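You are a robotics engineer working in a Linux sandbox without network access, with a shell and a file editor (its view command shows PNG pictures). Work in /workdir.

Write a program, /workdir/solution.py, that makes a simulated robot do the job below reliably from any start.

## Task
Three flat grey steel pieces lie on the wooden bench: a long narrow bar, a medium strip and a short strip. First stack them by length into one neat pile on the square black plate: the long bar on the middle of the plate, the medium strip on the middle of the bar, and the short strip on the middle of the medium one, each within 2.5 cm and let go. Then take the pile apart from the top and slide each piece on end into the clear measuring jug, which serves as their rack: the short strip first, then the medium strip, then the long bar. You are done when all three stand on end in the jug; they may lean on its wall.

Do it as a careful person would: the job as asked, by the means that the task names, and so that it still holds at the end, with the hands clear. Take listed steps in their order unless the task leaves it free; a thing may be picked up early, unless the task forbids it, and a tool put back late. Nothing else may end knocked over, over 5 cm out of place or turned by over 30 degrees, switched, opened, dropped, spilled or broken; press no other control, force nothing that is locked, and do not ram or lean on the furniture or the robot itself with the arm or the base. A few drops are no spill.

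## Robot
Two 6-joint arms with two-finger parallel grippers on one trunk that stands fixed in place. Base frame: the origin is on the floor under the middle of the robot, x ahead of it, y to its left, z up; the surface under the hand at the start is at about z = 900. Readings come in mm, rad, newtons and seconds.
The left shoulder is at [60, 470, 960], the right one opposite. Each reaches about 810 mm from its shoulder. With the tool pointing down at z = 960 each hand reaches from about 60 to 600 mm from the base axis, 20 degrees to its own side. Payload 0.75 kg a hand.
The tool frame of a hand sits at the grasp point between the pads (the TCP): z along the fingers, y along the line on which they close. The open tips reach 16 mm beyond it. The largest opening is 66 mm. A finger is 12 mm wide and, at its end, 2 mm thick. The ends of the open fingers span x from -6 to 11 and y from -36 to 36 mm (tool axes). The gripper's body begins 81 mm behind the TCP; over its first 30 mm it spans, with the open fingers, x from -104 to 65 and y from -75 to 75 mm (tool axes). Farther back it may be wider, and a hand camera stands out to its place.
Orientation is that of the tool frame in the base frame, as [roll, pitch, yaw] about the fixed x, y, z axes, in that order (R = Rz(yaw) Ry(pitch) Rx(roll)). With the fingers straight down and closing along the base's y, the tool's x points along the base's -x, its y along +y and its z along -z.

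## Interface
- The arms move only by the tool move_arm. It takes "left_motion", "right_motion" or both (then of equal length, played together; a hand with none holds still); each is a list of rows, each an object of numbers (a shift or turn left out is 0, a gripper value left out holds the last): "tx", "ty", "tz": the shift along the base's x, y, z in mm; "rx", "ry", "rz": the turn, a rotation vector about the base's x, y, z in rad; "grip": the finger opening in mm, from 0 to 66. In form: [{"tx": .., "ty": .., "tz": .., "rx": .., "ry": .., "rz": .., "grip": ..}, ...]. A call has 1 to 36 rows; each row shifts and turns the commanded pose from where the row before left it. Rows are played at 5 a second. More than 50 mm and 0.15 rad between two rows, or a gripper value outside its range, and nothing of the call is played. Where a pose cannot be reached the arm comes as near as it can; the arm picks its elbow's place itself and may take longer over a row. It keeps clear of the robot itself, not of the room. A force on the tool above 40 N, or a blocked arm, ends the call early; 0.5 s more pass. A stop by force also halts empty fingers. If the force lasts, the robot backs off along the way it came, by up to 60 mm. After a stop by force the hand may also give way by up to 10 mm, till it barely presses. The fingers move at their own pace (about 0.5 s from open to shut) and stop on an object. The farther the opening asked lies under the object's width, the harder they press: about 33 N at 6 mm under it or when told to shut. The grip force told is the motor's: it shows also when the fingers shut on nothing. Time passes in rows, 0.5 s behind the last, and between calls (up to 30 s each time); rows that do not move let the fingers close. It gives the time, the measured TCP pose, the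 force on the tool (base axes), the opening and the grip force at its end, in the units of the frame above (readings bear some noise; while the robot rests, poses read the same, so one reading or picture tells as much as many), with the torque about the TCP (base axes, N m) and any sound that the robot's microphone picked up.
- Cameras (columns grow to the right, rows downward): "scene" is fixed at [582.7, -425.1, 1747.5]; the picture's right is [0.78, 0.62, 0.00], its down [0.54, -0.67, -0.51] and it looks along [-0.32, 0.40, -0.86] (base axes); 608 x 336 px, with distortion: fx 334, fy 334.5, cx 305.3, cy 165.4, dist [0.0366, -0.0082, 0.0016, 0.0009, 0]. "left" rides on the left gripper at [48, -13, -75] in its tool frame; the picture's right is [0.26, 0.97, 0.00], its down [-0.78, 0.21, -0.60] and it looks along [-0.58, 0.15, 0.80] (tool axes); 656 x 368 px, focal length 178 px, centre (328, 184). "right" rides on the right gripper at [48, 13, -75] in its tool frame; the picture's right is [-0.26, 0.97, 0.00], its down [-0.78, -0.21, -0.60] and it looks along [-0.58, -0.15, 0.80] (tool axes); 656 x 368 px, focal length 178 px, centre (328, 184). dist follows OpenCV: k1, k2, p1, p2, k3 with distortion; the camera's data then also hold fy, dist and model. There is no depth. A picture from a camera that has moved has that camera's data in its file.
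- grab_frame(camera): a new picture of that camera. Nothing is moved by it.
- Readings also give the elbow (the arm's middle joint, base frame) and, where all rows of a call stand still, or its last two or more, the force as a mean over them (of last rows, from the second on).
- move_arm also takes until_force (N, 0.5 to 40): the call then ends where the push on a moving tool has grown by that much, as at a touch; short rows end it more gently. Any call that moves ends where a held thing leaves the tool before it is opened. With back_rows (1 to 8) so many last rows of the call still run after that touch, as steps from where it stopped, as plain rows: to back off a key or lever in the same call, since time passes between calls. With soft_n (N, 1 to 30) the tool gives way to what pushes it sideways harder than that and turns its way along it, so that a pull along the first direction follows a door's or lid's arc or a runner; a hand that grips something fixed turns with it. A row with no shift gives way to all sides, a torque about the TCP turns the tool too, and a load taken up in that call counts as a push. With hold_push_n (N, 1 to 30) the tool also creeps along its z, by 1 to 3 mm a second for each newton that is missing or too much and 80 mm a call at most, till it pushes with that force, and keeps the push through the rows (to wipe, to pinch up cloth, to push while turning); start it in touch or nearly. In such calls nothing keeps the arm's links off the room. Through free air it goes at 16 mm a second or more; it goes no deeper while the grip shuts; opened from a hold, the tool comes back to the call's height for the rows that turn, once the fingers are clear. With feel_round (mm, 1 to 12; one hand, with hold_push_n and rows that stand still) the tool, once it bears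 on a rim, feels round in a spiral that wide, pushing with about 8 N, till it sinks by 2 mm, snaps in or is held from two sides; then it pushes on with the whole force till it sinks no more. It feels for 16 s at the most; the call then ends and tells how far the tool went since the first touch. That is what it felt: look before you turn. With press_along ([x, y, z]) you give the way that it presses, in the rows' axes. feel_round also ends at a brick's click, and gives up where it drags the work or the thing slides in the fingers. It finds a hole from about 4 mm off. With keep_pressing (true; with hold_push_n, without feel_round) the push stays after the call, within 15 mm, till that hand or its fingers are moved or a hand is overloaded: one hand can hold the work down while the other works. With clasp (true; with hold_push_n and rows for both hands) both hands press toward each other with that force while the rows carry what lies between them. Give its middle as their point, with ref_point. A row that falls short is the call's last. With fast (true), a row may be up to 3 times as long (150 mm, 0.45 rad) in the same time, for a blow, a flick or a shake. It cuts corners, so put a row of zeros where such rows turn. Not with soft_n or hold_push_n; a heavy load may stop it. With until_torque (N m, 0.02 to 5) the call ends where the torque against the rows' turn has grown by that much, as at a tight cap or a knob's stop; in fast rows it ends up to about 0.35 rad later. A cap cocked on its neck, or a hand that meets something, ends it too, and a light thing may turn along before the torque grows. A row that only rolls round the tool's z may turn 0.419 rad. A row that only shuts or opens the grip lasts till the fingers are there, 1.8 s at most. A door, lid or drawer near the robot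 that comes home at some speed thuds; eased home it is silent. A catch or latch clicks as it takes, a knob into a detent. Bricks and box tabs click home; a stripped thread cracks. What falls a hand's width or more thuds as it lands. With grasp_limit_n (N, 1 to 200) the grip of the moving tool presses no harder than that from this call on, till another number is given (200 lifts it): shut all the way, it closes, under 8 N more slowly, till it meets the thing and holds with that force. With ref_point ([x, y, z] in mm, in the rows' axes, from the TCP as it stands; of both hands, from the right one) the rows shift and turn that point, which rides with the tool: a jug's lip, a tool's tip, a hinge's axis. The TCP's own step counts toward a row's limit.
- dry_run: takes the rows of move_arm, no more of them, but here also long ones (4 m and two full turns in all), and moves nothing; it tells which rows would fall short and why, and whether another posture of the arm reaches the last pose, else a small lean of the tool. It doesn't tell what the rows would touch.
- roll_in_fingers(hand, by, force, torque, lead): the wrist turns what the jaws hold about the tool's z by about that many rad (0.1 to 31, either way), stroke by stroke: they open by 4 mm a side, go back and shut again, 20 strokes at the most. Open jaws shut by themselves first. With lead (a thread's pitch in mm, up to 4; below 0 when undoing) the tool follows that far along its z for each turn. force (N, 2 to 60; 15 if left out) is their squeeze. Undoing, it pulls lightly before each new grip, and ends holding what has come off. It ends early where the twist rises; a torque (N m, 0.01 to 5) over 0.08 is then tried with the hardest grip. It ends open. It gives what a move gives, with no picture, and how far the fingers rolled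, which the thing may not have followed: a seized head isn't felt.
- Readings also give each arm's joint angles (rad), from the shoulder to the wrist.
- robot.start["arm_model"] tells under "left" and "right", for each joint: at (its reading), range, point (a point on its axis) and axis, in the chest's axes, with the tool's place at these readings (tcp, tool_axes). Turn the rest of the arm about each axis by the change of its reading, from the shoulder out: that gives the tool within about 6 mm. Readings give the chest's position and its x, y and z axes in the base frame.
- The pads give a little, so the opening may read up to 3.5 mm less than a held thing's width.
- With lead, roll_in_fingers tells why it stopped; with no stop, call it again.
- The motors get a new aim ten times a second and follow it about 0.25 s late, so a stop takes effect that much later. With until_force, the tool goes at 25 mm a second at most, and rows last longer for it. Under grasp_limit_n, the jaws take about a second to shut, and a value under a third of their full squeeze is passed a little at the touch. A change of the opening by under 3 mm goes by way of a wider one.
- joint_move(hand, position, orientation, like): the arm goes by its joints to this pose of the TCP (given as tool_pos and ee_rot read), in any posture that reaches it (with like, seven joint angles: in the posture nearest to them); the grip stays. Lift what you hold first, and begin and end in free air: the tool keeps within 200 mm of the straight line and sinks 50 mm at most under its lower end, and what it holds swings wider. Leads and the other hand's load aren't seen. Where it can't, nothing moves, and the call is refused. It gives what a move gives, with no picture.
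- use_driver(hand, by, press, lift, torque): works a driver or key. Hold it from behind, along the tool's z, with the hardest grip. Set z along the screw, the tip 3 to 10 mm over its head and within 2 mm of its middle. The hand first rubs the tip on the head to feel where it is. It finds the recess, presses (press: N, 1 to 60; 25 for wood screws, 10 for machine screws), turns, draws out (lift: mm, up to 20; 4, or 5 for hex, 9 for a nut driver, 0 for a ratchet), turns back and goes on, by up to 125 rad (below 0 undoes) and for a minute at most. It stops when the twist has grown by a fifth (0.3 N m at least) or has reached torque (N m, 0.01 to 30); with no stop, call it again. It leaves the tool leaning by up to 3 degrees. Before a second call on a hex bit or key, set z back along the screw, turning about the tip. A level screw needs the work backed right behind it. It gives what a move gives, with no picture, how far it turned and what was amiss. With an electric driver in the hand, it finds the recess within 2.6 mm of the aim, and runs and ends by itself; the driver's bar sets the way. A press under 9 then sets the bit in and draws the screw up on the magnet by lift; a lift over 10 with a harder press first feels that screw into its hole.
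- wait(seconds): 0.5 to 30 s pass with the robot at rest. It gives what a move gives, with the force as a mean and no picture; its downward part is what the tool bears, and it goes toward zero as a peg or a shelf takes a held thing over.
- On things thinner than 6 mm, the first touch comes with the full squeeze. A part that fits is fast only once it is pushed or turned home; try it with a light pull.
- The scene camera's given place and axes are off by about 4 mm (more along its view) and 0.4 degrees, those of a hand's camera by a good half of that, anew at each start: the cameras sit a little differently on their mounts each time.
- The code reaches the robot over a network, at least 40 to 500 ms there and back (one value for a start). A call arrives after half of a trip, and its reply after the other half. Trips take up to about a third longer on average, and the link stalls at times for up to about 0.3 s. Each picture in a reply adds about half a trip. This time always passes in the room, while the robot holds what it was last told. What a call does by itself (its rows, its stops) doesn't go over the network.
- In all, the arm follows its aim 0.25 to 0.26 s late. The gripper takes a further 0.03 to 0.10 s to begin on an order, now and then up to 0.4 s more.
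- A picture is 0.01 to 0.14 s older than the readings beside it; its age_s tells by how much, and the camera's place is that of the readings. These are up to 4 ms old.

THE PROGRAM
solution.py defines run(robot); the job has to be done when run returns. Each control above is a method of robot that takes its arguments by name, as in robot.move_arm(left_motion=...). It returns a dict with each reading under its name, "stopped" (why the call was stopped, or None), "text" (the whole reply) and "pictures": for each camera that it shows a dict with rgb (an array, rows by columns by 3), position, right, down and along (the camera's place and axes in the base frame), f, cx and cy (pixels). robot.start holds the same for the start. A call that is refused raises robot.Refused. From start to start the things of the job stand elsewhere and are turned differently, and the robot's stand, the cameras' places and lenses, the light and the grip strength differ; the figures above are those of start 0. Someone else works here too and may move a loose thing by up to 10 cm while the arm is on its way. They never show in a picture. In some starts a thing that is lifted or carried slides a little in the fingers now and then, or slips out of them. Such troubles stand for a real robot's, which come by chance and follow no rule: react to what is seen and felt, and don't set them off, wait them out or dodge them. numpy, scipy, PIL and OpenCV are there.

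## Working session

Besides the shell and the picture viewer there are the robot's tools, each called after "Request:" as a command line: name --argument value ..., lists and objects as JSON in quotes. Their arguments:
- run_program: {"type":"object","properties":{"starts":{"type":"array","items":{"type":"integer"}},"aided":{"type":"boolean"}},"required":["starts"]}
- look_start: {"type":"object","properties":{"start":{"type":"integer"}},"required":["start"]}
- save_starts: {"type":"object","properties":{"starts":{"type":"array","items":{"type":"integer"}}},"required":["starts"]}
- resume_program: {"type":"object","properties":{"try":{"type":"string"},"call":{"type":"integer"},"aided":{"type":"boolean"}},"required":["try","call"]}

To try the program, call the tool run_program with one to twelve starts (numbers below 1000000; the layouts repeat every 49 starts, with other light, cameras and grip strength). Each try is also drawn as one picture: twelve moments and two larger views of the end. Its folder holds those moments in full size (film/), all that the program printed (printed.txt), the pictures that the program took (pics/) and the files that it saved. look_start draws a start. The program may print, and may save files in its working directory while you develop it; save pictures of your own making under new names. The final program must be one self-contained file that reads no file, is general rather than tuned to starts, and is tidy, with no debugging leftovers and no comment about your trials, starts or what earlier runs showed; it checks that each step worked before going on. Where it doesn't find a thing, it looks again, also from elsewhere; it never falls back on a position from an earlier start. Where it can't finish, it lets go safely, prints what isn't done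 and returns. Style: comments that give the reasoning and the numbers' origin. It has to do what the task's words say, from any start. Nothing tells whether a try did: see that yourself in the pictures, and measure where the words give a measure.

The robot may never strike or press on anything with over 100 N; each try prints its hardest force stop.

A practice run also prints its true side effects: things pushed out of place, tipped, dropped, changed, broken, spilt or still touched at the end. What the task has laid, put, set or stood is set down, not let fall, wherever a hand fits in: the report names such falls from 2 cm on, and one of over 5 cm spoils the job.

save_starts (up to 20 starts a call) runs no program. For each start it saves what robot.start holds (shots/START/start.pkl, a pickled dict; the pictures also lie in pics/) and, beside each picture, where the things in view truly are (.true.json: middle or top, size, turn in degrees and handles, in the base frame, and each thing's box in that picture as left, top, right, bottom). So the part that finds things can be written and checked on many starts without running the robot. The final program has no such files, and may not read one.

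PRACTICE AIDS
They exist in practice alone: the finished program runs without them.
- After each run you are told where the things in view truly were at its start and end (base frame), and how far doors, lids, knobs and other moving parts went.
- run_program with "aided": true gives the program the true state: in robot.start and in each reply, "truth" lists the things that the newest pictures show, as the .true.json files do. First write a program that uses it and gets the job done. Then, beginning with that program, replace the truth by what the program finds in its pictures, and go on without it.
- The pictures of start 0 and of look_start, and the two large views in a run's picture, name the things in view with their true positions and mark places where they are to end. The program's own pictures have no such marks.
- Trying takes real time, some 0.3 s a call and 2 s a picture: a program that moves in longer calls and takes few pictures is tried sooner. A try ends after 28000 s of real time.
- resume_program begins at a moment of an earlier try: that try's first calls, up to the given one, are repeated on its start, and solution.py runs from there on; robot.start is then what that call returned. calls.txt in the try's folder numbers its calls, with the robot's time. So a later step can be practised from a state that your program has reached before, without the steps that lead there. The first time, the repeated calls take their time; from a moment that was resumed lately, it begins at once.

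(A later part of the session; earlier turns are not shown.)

```bash
cd /workdir; cat src/p4.py | head -380
```

```text
# ------------------------------------------------------------------------------------ moving

FIRM = 200.0  # as a limit on the grip this means none
# Grips under which a piece swivels, yet which bear five times its weight.
LOOSE = {SHORT: 12.0, MEDIUM: 14.0, BAR: 15.0}


class Hand:
    """Moves one arm through true poses.

    Rows shift the arm's aim, and a joint follows only once the aim leads it by enough to overcome
    its friction; on turning back that costs up to 25 mm at the hand. So the rows add that lead, and
    each call starts from the pose that was read, which makes up for what the last one has missed.
    """

    def __init__(self, robot, planner, side):
        self.robot, self.planner, self.world, self.side = robot, planner, planner.world, side
        self.arm, self.width = self.world.arms[side], robot.start[side + "_gripper_width"]
        self.aim = self.angles + self.slack(self.angles)[1]
        # Out of the other arm's way and out of the scene camera's view of the bench.
        self.home = hand_pose(np.array([300, 560 if side == "left" else -560, 1180]), 0.0, 20 * DEG)

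    @property
    def pose(self):
        return self.world.true_pose(self.side, self.world.readings[self.side])

    @property
    def held(self):
        return self.world.loads[self.side]

    @held.setter
    def held(self, held):
        self.world.loads[self.side] = held

    @property
    def angles(self):
        return self.arm.joints(self.world.readings[self.side])

    def slack(self, angles):
        """The lead that sets each joint moving, and the sag; both as the joint readings show them.

        The shoulder's grow with the reach. The leads are taken a sixth short, so as not to overshoot.
        """
        reach = length((self.arm.wrist(self.arm.tool(angles)) - self.arm.shoulder)[:2]) / 600
        return (np.array([3.1, 3.5 + 18 * reach, 8.0, 3.0, 4.2, 3.4]) / 1000,
                np.array([0, (45 if self.held else 34) * reach, 0, 0, 0, 0]) / 1000)

    def call(self, rows, driven=0.0, **options):
        """Play rows, and return why they were stopped, if they were.

        `driven` is 1 or -1 for each joint that the rows end by turning that way.
        """
        try:
            reply = self.robot.move_arm(**{self.side + "_motion": rows}, **options)
        except self.robot.Refused as refusal:
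            raise Stuck(f"a move was refused: {refusal}")
        stopped = reply["stopped"]
        if stopped:  # give the fingers time to shut, if they have lost their load
            reply = self.robot.wait(seconds=1)
        self.world.readings = {side: arm.reading(reply) for side, arm in self.world.arms.items()}
        self.width = reply[self.side + "_gripper_width"]
        band, sag = self.slack(self.angles)
        lead = -band if stopped else np.where(driven, driven * band, np.clip(self.aim - self.angles - sag, -band, band))
        self.aim = self.angles + sag + lead
        if self.held and not self.holds(self.held.name):
            name = self.held.name
            self.world.lose(name, (self.pose @ self.held.frame)[:3, 3])
            self.held = None
            raise Stuck(f"the {name} has slipped out of the fingers")
        return stopped

    def holds(self, name):
        return -6 < self.width - SIZE[name][1] < 4  # the pads give by up to 3.5

    def grip(self, opening, force=FIRM):
        for _ in range(3):
            if not self.call([{"grip": float(min(opening, OPEN))}], grasp_limit_n=force):
                return
        raise Stuck(f"the {self.side} hand's fingers keep being stopped")

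    def tacks(self, start, goal):
        """A step of the joints as one in which shoulder and elbow both lift, and one in which both lower.

        In a stretched arm, the friction of the two working against each other can read as the 40 N
        that stop a move. Returns each step's joints and its sense.
        """
        if (goal - start)[1] * (goal - start)[2] <= 0 or goal[2] > 70 * DEG:
            return [(goal, 0)]
        middle, T = goal.copy(), self.arm.tool(goal)
        middle[1:3] = max(start[1], goal[1]), min(start[2], goal[2])
        return [(self.arm.joints(shifted(T, self.arm.wrist(self.arm.tool(middle)) - self.arm.wrist(T))), 1), (goal, -1)]

    def advance(self, poses, tacking=False, **options):
        """Go through as many of the poses as fit into a call. Returns their number, or 0 on a stop."""
        angles, rows, count = self.angles, [], 0
        lead = self.aim - angles - self.slack(angles)[1]
        for joints in self.world.joints(self.side, np.asarray(poses)):
            if joints[2] < min(16 * DEG, angles[2] - DEG):
                raise Stuck(f"the {self.side} arm does not reach so far")
            for goal, sense in self.tacks(angles, joints) if tacking else [(joints, 0)]:
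                band, sag = self.slack(goal)
                # The lead swings over gradually, so that a joint that all but rests is not shaken.
                lead = np.clip(lead + 6 * (goal - angles), -band, band)
                if sense:
                    lead[1:3] = sense * band[1], -sense * band[2]
                start, angles, self.aim = self.aim, goal, goal + sag + lead
                twist = twist_between(self.arm.tool(start), self.arm.tool(self.aim))
                # A stretched arm turns its joints slowly, or their drag would read as a collision.
                pace = np.interp(goal[2], [35 * DEG, 70 * DEG], [0.03, 0.2])
                parts = 1 + int(min(max(length(twist[:3]) / 45, length(twist[3:]) / 0.14,
                                        np.abs(self.aim - start)[:3].max() / pace), 7))
                rows += [dict(zip(("tx", "ty", "tz", "rx", "ry", "rz"), (twist / parts).tolist()))] * parts
            count += 1
            if len(rows) > 20:
                break
        stopped = self.call(rows, np.trunc(lead / band), **options)
        return 0 if stopped or apart(self.pose, poses[count - 1]) > 50 else count

    def play(self, poses):
        """Go through the poses. Friction alone can stop a move, so it takes four stops to give up."""
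        poses, stops = np.asarray(poses), 0
        while len(poses):
            count = self.advance(poses, tacking=stops > 0)
            if not count:
                stops, count = stops + 1, np.argmin(apart(poses, self.pose))
            if stops == 4:
                raise Stuck(f"the {self.side} arm is blocked")
            poses = poses[count:]

    def follow(self, way, stride):
        """Go along closely spaced poses, at most `stride` a row, and slower at the ends."""
        steps = strides(way)
        distance, rows = np.r_[0, np.cumsum(steps)], np.r_[0, np.cumsum(steps / stride)]
        part = np.linspace(0, 1, 2 + int(1.4 * rows[-1]))[1:]
        index = np.searchsorted(rows, rows[-1] * (part - 0.4 * np.sin(2 * np.pi * part) / (2 * np.pi)) - 1e-6)
        # The first and last 40 mm are calls of their own, since the tight spots lie there.
        for chunk in np.split(way[index], np.searchsorted(distance[index], [40, max(distance[-1] - 40, 40)])):
            if len(chunk):
                self.play(chunk)

    def slide(self, shift, stride=12.0):
        """Go in a straight line."""
        way = shifted(self.pose, np.linspace(0, 1, 60)[:, None] * shift)
        self.follow(way, stride)
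        self.settle(way[-1], 8.0)

    def settle(self, goal, tolerance=2.0):
        for _ in range(8):
            if apart(self.pose, goal) < tolerance:
                break
            self.play([goal])

    def travel(self, goal):
        way = self.planner.route(self.side, self.pose, goal, self.held, self.width)
        room = self.planner.room(self.side, way[1::4], self.width, self.held)
        self.follow(way, np.repeat(np.clip(room / 2.5, 10, 24 if self.held else 36), 4))
        self.settle(goal, 6.0)

    def back_off(self):
        self.slide(-HOVER * self.pose[:3, 2])

    def park(self):
        if length((self.pose - self.home)[:3, 3]) > 60:
            self.travel(self.home)

    def lower(self, way, probe, beyond, push=3.5):
        """Lower the tool's point `probe` until something bears it, or to `beyond` under its goal.

        `way` gives the pose for each height over the goal. The force reading is mostly friction,
        so a touch is told by the hand staying `push` mm behind its aim, which presses with 2 N a mm.
        Returns the height of the touch over the goal, or None.
        """
        def height(T):
            return carry(T, probe[None])[0, 2] - carry(way(0.0), probe[None])[0, 2]

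        now, lost = height(self.pose), 0.0
        while now > 0.6 - beyond:
            step = min(2.5 if lost else np.clip(now - 6, 2.5, 10.0), now + beyond)
            stopped = not self.advance([way(now - step)])
            gone, now = now - height(self.pose), height(self.pose)
            lost = lost + step - gone if gone < 0.6 * step else 0.0
            # A touch that comes too early has to prove itself by more of a push.
            if step <= 2.5 and gone < 0.35 * step and lost > max(push, min(now, 11)):
                if not stopped:  # a stop has taken the push off already
                    self.call([{"tz": float(lost - 1)}])
                return now
        return None

    def descend(self, goal, beyond):
        """Like lower, along the fingers to the pose `goal`, and straight down past it."""
        def way(height):
            return backed_off(goal, height / -goal[2, 2]) if height > 0 else shifted(goal, UP * height)

        return self.lower(way, Held.TIPS, beyond)

    def picture(self):
        data = self.robot.grab_frame(camera=self.side)["pictures"][self.side]
        return Picture(self.side, data, self.width, self.held)

    def look(self, wanted=()):
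        """Learn from a picture, and return which of the wanted things it shows."""
        picture = self.picture()
        if self.held and self.held.hangs:
            self.gauge(picture)
        return self.world.study(picture, wanted)

    def gauge(self, picture):
        """See how the load hangs. Where the picture does not tell, it is taken to hang as before."""
        swings = self.held.swing + np.arange(-30, 21, 2) * DEG
        picture.held = self.held = self.world.gauge(picture, self.held, swings) or self.held


# ----------------------------------------------------------------------------------- the job

# The job is given up when a step takes so many handlings, or goes wrong so often running in the same way.
HANDLINGS, REPEATS = 40, 6
UNDER = {BAR: PLATE, MEDIUM: BAR, SHORT: MEDIUM}
ENTRY = JUG_RIM + 30 - JUG_FLOOR  # the height over the jug's floor at which a piece waits


class Job:
    """The steps of the job. Each acts on what was last seen, and raises Stuck if that proves wrong."""

    def __init__(self, robot):
        self.robot = robot
        self.world = World({side: Arm(side, robot.start) for side in ("left", "right")})
        self.world.readings = {side: arm.reading(robot.start) for side, arm in self.world.arms.items()}
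        self.planner = Planner(self.world)
        self.hands = {side: Hand(robot, self.planner, side) for side in self.world.arms}
        self.pile_was_built, self.racked = False, []
        self.racking = None  # the arm that fills the jug, and its heading
        self.at_jug = None  # the piece that was last taken there
        self.handle_doubt = 8  # so many of the handle's 72 bearings may stay open

    def use(self, side):
        """The hand on that side, with the other one out of its way."""
        for hand in self.hands.values():
            if hand.side != side:
                hand.park()
        return self.hands.get(side)

    # -- looking

    def overview(self, wanted):
        picture = Picture("scene", self.robot.grab_frame(camera="scene")["pictures"]["scene"])
        seen = self.world.study(picture, wanted)
        if self.planner.bare is None:
            self.planner.map_bench(picture)
        return seen

    def inspect(self, side, point, wanted, views):
        """Look at a point with a hand's camera, from elsewhere than the `views` had so far."""
        hand = self.hands[side]
        view = self.planner.viewpoint(side, np.array([*point[:2], BENCH + 20]), hand.held, hand.width, views)
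        if view is None:
            return set()
        views.append(view)
        self.use(side).travel(view)
        return hand.look(wanted)

    def take_stock(self):
        """Find all things that are not in the jug: by the scene camera, else by those of the hands."""
        world, views = self.world, []
        self.use(None)
        # What is known goes from the bottom up. Of the rest the shortest goes first, for it could
        # pass for a longer one where it ends against something dark.
        wanted = [name for name in dict.fromkeys([*world.lying, PLATE, SHORT, MEDIUM, BAR, JUG])
                  if name not in self.racked]
        seen = self.overview(wanted)

        def missing():  # what lies under a piece that was seen needs no proof of its own
            return [name for name in wanted if name not in seen and name not in self.racked and not (
                name in world.flat_things() and seen.intersection(world.lying_on(name)))]

        for name in missing():
            for side in 2 * list(self.hands):
                if name in missing() and world.place(name).any():
                    seen |= self.inspect(side, world.place(name), [name], views)
        for name in set(missing()).intersection(PIECES):
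            # A piece that was lost over the jug and does not lie beside it is in it.
            if name == self.at_jug and length((world.place(name) - world.place(JUG))[:2]) < RIM_RADIUS + 20:
                self.racked.append(name)
                world.jug_content = max(world.jug_content, JUG_FLOOR + SIZE[name][0])
            world.lose(name)
        if missing():
            self.use(None)
            seen |= self.overview(missing())
        for side, sign in (("left", 1), ("right", -1)):
            for x, y in ((400, 100), (550, 100), (400, 330), (550, 330), (270, 200)):
                if missing():
                    seen |= self.inspect(side, (x, sign * y), missing(), views)
        if missing():
            raise Stuck("not found: " + ", ".join(missing()))

    def survey(self):
        """Find the things, and let each hand see them, which shows how its arm errs."""
        self.take_stock()
        world = self.world
        for side in ("right", "left"):
            views, shoulder = [], world.arms[side].shoulder
            for name in sorted(world.flat_things(), key=lambda n: length((world.place(n) - shoulder)[:2])):
                if len(views) < 2:
                    self.inspect(side, world.place(name), [], views)
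        self.study_jug()
        return True

    def study_jug(self):
        """Look at the jug from several sides, until it is clear where its handle points."""
        world, views = self.world, []
        near, far = sorted(self.hands, key=lambda s: length((world.place(JUG) - world.arms[s].shoulder)[:2]))
        for side in (near, near, near, far, far):
            if world.handle_bearings().sum() <= self.handle_doubt:
                return
            self.inspect(side, world.place(JUG), [JUG], views)
        self.handle_doubt = world.handle_bearings().sum() + 4  # more looks would tell no more

    # -- picking up and setting down

    def approach(self, hand, plan, wanted):
        """Hover over the best of the poses from `plan` until a look no longer shifts it.

        Returns that pose, and which of the wanted things were seen.
        """
        goal, seen = None, set()
        for _ in range(5):
            poses, cost = plan()
            poses, cost = poses.reshape(-1, 4, 4), cost.ravel()
            change = 0 * cost if goal is None else apart(poses, goal)
            best = np.argmin(cost + np.minimum(change / 3, 15))
            if cost[best] > 1.5 * LIMIT:
                break
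            if goal is not None and change[best] < 12:
                hand.settle(backed_off(poses[best], HOVER), 3.0)
                return poses[best], seen
            goal = poses[best]
            hand.travel(backed_off(goal, HOVER))
            seen = hand.look(wanted)
            if wanted and not seen:
                seen = self.overview(wanted)
        raise Stuck(f"the {hand.side} hand cannot get to its place")

    def missed(self, name, how):
        """The error to raise when a piece is not as thought. It is then looked for afresh."""
        self.world.lose(name, self.world.place(name))
        self.at_jug = None
        return Stuck(f"the {name} {how}")

    def pick(self, side, name, offset, onward=0.0):
        """Pinch a piece `offset` ahead of its middle. `onward` is the cost of each tilt later on."""
        hand, world, planner = self.use(side), self.world, self.planner

        def plan():
            poses, cost = planner.picks(side, name, offset)
            return poses, cost + np.minimum(onward - np.min(onward), LIMIT)

        grip, seen = self.approach(hand, plan, [name])
        if name not in seen:
            raise self.missed(name, "does not lie as it did")
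        if world.lying_on(name):
            raise Stuck(f"something has come to lie on the {name}")
        on_bench, flush = planner.tip_level(name) == BENCH, False
        if not on_bench:
            # The pictures give heights to 3 mm, too roughly for a pile, so the fingers feel its top first.
            top = world.height_at(name, carry(grip, Held.TIPS[None])[0])
            hand.grip(6)
            touch = hand.descend(shifted(grip, UP * (top - tip_height(grip))), 7.0)
            if touch is None or touch > 7:
                raise self.missed(name, "does not lie at the height thought")
            world.feel(side, top)
            underside, flush = tip_height(hand.pose) - SIZE[name][2], planner.flush(name, grip)
            hand.slide(-35 * grip[:3, 2])
            grip = shifted(grip, UP * (underside + SPARE * flush - tip_height(grip)))
        # Each finger comes down in the middle of the free space on its side.
        left, right = np.clip((planner.finger_room(name, grip) - 4) / 2, 1.5, 8.0)
        grip = shifted(grip, grip[:3, 1] * (left - right) / 2)
        hand.grip(SIZE[name][1] + left + right)
        for _ in range(4):
            touch = hand.descend(grip, 8.0 if on_bench else 0.0)
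```

```bash
cd /workdir; cat src/p4.py | tail -n +381
```

```text
            if not flush or tip_height(hand.pose) > tip_height(grip) - SPARE + 0.7:
                break
            hand.slide(-25 * grip[:3, 2])  # a joint that breaks free can take the hand too deep
        else:
            raise Stuck(f"the fingers do not stop level with the {name}")
        if touch is not None and touch > 4.5:
            raise self.missed(name, "leaves a finger no room to come down")
        if touch is not None and on_bench:
            world.feel(side, BENCH)
        place = world.place(name)
        if name not in hand.look([name]) or length((world.place(name) - place)[:2]) > 8:
            raise self.missed(name, "has moved from between the fingers")
        hand.grip(0, LOOSE[name] if offset else FIRM)
        if not hand.holds(name):
            raise self.missed(name, "was missed by the fingers")
        hand.held = Held.between(name, hand.pose, world.frame(name))
        del world.lying[name]
        if not offset:
            with self.lifting(hand):
                hand.back_off()

    @contextlib.contextmanager
    def lifting(self, hand):
        """A piece that cannot be lifted may be caught under another, so it is let go again."""
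        try:
            yield
        except Stuck:
            if hand.held:
                self.sink(hand)
            raise

    def let_go(self, hand):
        """Open the fingers on a piece that lies flat, draw back, and see where it lies."""
        name, frame = hand.held.name, hand.pose @ hand.held.frame
        self.world.put(name, [frame[0, 3], frame[1, 3], np.arctan2(frame[1, 0], frame[0, 0])], 4.0)
        hand.held = None
        hand.grip(SIZE[name][1] + 16)
        hand.back_off()
        hand.grip(OPEN)
        if name not in hand.look([name]):
            raise self.missed(name, "does not lie where it was put")

    def put(self, hand, aim, watched=()):
        """Set a level piece down on the place that `aim` gives; the `watched` things bear on that."""
        world, held = self.world, hand.held

        def plan():
            frames = [world.lying_frame(held.name, place, world.resting(held.name, place))
                      for place in (aim(), aim() + UP * np.pi)]
            poses = np.array(frames) @ np.linalg.inv(held.frame)
            return poses, self.planner.hovering(hand.side, poses, hand.width + 16, held)

        goal, seen = self.approach(hand, plan, watched)
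        if watched and not seen:  # the load hides too much, so look from aside
            if not self.inspect(hand.side, world.place(PLATE), watched, []):
                raise Stuck("the plate does not lie as it did")
            goal, _ = self.approach(hand, plan, ())
        # If the pile is gone from under it, the piece goes on down to the bench.
        touch = hand.descend(goal, tip_height(goal) - BENCH + 10)
        if touch is None or touch > 20:
            raise Stuck(f"the {held.name} does not come to rest where it should")
        self.let_go(hand)

    def sink(self, hand):
        """Set a piece down right where it is, for want of a way to anywhere else."""
        name, start, room = hand.held.name, hand.pose, self.planner.floor_room(hand.pose, None)
        hand.grip(0, LOOSE[name])
        hand.lower(lambda height: shifted(start, (height - room) * UP), Held.TIPS, 35.0)
        hand.held = hand.held.swung(yaw_and_tilt(hand.pose)[1] - np.pi / 2)
        self.let_go(hand)

    def stand_up(self, hand, swing):
        """Raise the pinched end until the piece hangs at about this swing, then clamp it."""
        name, planner = hand.held.name, self.planner
        with self.lifting(hand):
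            for poses in np.split(planner.lift(hand.side, name, hand.pose, swing), 4):
                hand.play(poses)
        hand.settle(poses[-1], 6.0)
        force = LOOSE[name]
        for _ in range(4):
            tilt = yaw_and_tilt(hand.pose)[1]
            hand.held = hand.held.swung(np.clip(hand.held.swing, tilt - HANG, tilt + HANG))
            hand.gauge(hand.picture())
            hang, short = abs(tilt - hand.held.swing), swing - hand.held.swing
            if hang > 2 * HANG:
                force *= 0.8
                hand.grip(0, force)
            elif -10 * DEG < short < 7 * DEG:
                break
            else:  # the hand has to tilt farther than the swing wanted, by what friction holds
                hand.held = hand.held.swung(swing)
                hand.travel(planner.retilt(hand.side, hand.pose, hand.held, swing + np.sign(short) * hang))
        hand.grip(0)

    def lay_down(self, hand, spots, ahead=0.0):
        """Lay what a hand holds on the best of the spots, `ahead` being the cost of going on from each."""
        planner, held = self.planner, hand.held
        flat, upright, cost = planner.laying(hand.side, held, spots)
        total = cost + (ahead + length(spots[:, :2] - hand.pose[:2, 3]) / 40)[:, None] + 1e6 * (cost > LIMIT)
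        best = np.unravel_index(np.argmin(total), total.shape)
        if not held.hangs:
            return self.put(hand, lambda: spots[best[0]])
        # The foot is stood on the bench, and the loosened hand swings down about it.
        hand.travel(shifted(upright[best], 30 * UP))
        if hand.lower(lambda height: shifted(upright[best], height * UP), held.foot, 25.0) is None:
            raise Stuck(f"the {held.name} does not come to stand on the bench")
        hand.grip(0, LOOSE[held.name])
        arc = planner.arc(flat[best], SIZE[held.name][0] / 2 + held.ahead, 1.0, held.swing + HANG)
        for poses in np.array_split(arc[9:0:-1], 4):
            hand.play(poses)
        hand.descend(flat[best], 10.0)
        hand.held = held.swung(yaw_and_tilt(hand.pose)[1] - np.pi / 2)
        self.let_go(hand)

    def drag(self, side, name, which):
        """Slide a piece under the shut fingers, out of a place where it cannot be pinched."""
        hand, planner = self.use(side), self.planner
        start, seen = self.approach(hand, lambda: [v[which] for v in planner.dragging(side, name)], [name])
        if name not in seen:
            raise self.missed(name, "does not lie as it did")
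        _, shift, place = (v[which] for v in planner.drags(name))
        hand.grip(3)
        if hand.descend(start, 10.0) is None:
            raise self.missed(name, "does not lie at the height thought")
        hand.advance(shifted(hand.pose, np.linspace(0, 1, 15)[1:, None] * shift), hold_push_n=8, press_along=[0, 0, -1])
        self.world.moved_to(name, place)
        hand.back_off()
        hand.grip(OPEN)
        if name not in hand.look([name]):
            self.world.lose(name, place)
            self.take_stock()

    def relay(self, name, onward, direct=np.inf):
        """Move a piece to another place if it goes on from there for less than `direct`."""
        if direct < RELAY:
            return False
        cost, side, kind, detail, spots, ahead = self.planner.relay(name, onward)
        if cost + RELAY >= direct:
            return False
        hand = self.hands[side]
        if kind == "drag":
            self.drag(side, name, detail)
            return True
        if kind == "end":
            self.pick(side, name, self.planner.end_offset(name))
            self.stand_up(hand, detail)
        else:
            self.pick(side, name, 0.0, detail)
        self.lay_down(hand, spots, ahead)
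        return True

    def uncover(self, names):
        """Move the topmost of these pieces out of the way, if there is any."""
        for name in reversed(self.world.flat_things()):
            if name in names:
                if not self.relay(name, lambda spots: 0.0):
                    raise Stuck(f"the {name} is in the way and out of reach")
                return True
        return False

    # -- the pile

    def piled(self, name):
        """Whether a piece lies well within the 25 mm allowed, and squarely enough to bear the next."""
        world = self.world
        off = world.place(name) - world.place(UNDER[name])
        along, across = np.abs(off[:2] @ turn(2, world.place(name)[2])[:2, :2])
        return (abs(world.lying[name][0] - self.planner.pile_height(name)) < 1 and np.hypot(along, across) < 17
                and (name == BAR or across < 9 and abs(wrap(off[2], np.pi)) < 10 * DEG))

    def build_pile(self):
        """Do one handling toward the pile. Returns whether it is finished."""
        world, planner = self.world, self.planner
        name = next((name for name in PIECES if not self.piled(name)), None)
        if name is None:
            self.pile_was_built = True
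            return True
        under, later = UNDER[name], PIECES[PIECES.index(name) + 1:]
        if self.uncover([other for other in later if other in world.lying_on(name) + world.lying_on(PLATE)]):
            return False
        yaw = planner.pile_yaw() if name == BAR else None

        def aim():
            return np.r_[world.place(under)[:2], yaw] if name == BAR else world.place(under)

        put = {side: planner.piling(side, name, aim()) for side in self.hands}
        direct, side = min(((planner.picks(s, name, 0.0)[1] + put[s]).min(), s) for s in self.hands)
        if not self.relay(name, lambda spots: np.minimum.reduce([
                (planner.grips(s, name, spots, BENCH, 0.0)[1] + put[s]).min((-2, -1)) for s in self.hands]), direct):
            self.pick(side, name, 0.0, put[side])
            self.put(self.hands[side], aim, [PLATE, *PIECES[:PIECES.index(name)]])
        return False

    # -- the jug

    def choose_racking(self):
        """The arm and the heading for all three pieces, so that they come to lean like books."""
        choices = []
        for side in self.hands:
            cost, yaw = self.planner.rack_yaw(side)
            cost += sum(min(self.planner.picks(side, name, self.planner.end_offset(name))[1].min(), 1.5 * RELAY)
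                        for name in PIECES if name not in self.racked)
            choices.append((cost, side, yaw))
        return min(choices)[1:]

    def rack_next(self):
        """Do one handling toward the jug. Returns whether all three stand in it."""
        planner = self.planner
        name = next((name for name in reversed(PIECES) if name not in self.racked), None)
        if name is None:
            return True
        if self.uncover(self.world.lying_on(name)):
            return False
        if not self.racked or planner.best_swing(self.racking[0], name, self.racking[1])[0] > LIMIT:
            self.racking = self.choose_racking()
        (side, yaw), offset = self.racking, planner.end_offset(name)
        if not self.relay(name, lambda spots: planner.grips(side, name, spots, BENCH, offset)[1].min((-2, -1)),
                          planner.picks(side, name, offset)[1].min()):
            self.pick(side, name, offset)
            self.stand_up(self.hands[side], planner.best_swing(side, name, yaw)[1])
            self.slide_in(self.hands[side], yaw)
            self.check_rack(side, name)
        return False

    def slide_in(self, hand, yaw):
        """Stand the hanging piece on the jug's floor and let go of it."""
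        world, planner, name = self.world, self.planner, hand.held.name
        world.jug_content = max(world.jug_content, JUG_RIM)
        views, seen, misses, self.at_jug = [], set(), 0, name
        for _ in range(8):
            cost, lean, pinched = planner.slide_in(hand.side, hand.held, yaw)
            if cost > 2 * LIMIT:
                raise Stuck("the jug stands out of reach")

            def way(height):  # after a miss the foot goes nearer to the wall, behind the pieces before it
                return planner.in_jug(held, yaw, JUG_FLOOR + height, lean, pinched, FOOT - 6 * (misses % 3))

            held, place = hand.held, world.place(JUG)
            hand.travel(way(ENTRY))
            seen |= self.overview([JUG])
            if not seen:  # from here the hand's camera cannot see the jug
                seen = self.inspect(hand.side, place, [JUG], views)
                continue
            if length((world.place(JUG) - place)[:2]) > 8:
                continue
            hand.gauge(hand.picture())
            held = hand.held
            hand.settle(way(ENTRY), 3.0)
            way_out = way(np.linspace(-22.0, ENTRY, 100))
            try:  # it takes some 20 N to wedge the foot in between the wall and the foot before it
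                touch = hand.lower(way, held.foot, 22.0, 10.0 if self.racked else 3.5)
                if touch is not None and touch < 22 + 6 * misses:
                    self.racked.append(name)
                    hand.held = None
                    # Within the rim the fingers have room to open by 3 mm a side.
                    hand.grip(SIZE[name][1] + (20 if name == BAR else 6))
                    return
            finally:
                hand.follow(way_out[np.argmin(length((way_out - hand.pose)[:, :3, 3])):75 if not hand.held else 100], 12.0)
            misses += 1
        raise Stuck(f"the {name} does not go into the jug")

    def check_rack(self, side, name):
        """See that the jug still stands, and that the piece has not come to lie beside it."""
        world, place = self.world, self.world.place(JUG)
        world.jug_content = max(world.jug_content, JUG_FLOOR + SIZE[name][0])
        world.lose(name, place)
        self.hands[side].grip(OPEN)
        self.use(None)
        stands = self.overview([JUG]) or self.inspect(side, place, [JUG], [])
        # The piece was let go on the floor of the jug, unless that had been moved away just before.
        if not stands or length((world.place(JUG) - place)[:2]) > 25:
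            self.use(None)
            if self.overview([name]):  # the scene camera is too far off to be believed alone
                world.lose(name, world.place(name))
                if self.inspect(side, world.place(name), [name], []):
                    self.racked.remove(name)
                    raise Stuck(f"the {name} lies beside the jug")
        if not stands:
            raise Stuck("the jug does not stand as it did")

    # -- when something goes wrong

    def free_hands(self):
        """Get the hands clear of what they are at, and lay down what they hold."""
        for hand in self.hands.values():
            if not hand.held and self.planner.floor_room(hand.pose, None) < 20:
                hand.grip(OPEN)
            if self.planner.floor_room(hand.pose, hand.held) < 20:
                hand.back_off()
            if hand.held:
                self.lay_down(hand, self.planner.free_spots(hand.held.name, hand.pose[:3, 3]))
            hand.grip(OPEN)

    def persist(self, step):
        """Repeat a step until it reports that it is finished, taking stock after each mishap."""
        troubles, shaken = [], False
        for _ in range(HANDLINGS):
            try:
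                if shaken:
                    self.free_hands()
                    self.take_stock()
                    self.study_jug()
                    shaken = False
                if step():
                    return
            except Stuck as stuck:
                troubles, shaken = troubles + [str(stuck)], True
                if troubles[-REPEATS:] == [str(stuck)] * REPEATS:
                    raise
                print(f"Trying again: {stuck}.")
        raise Stuck("too much keeps going wrong")

    def wind_up(self):
        """End with empty hands that are clear of everything."""
        for _ in range(3):
            try:
                self.free_hands()
                self.use(None)
                return
            except Stuck as stuck:
                print(f"While putting the arms away: {stuck}.")
        for hand in self.hands.values():
            with contextlib.suppress(Stuck):
                if hand.held:
                    self.sink(hand)


def run(robot):
    job = Job(robot)
    try:
        for step in (job.survey, job.build_pile, job.rack_next):
            job.persist(step)
        print("Done: the pile was built, and all three pieces stand in the jug.")
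    except Stuck as stuck:
        undone = [] if job.pile_was_built else ["building the pile"]
        undone += [f"standing the {name} in the jug" for name in reversed(PIECES) if name not in job.racked]
        print(f"Given up: {stuck}. Not done: {', '.join(undone) or 'seeing that the jug still stands'}.")
    job.wind_up()
```

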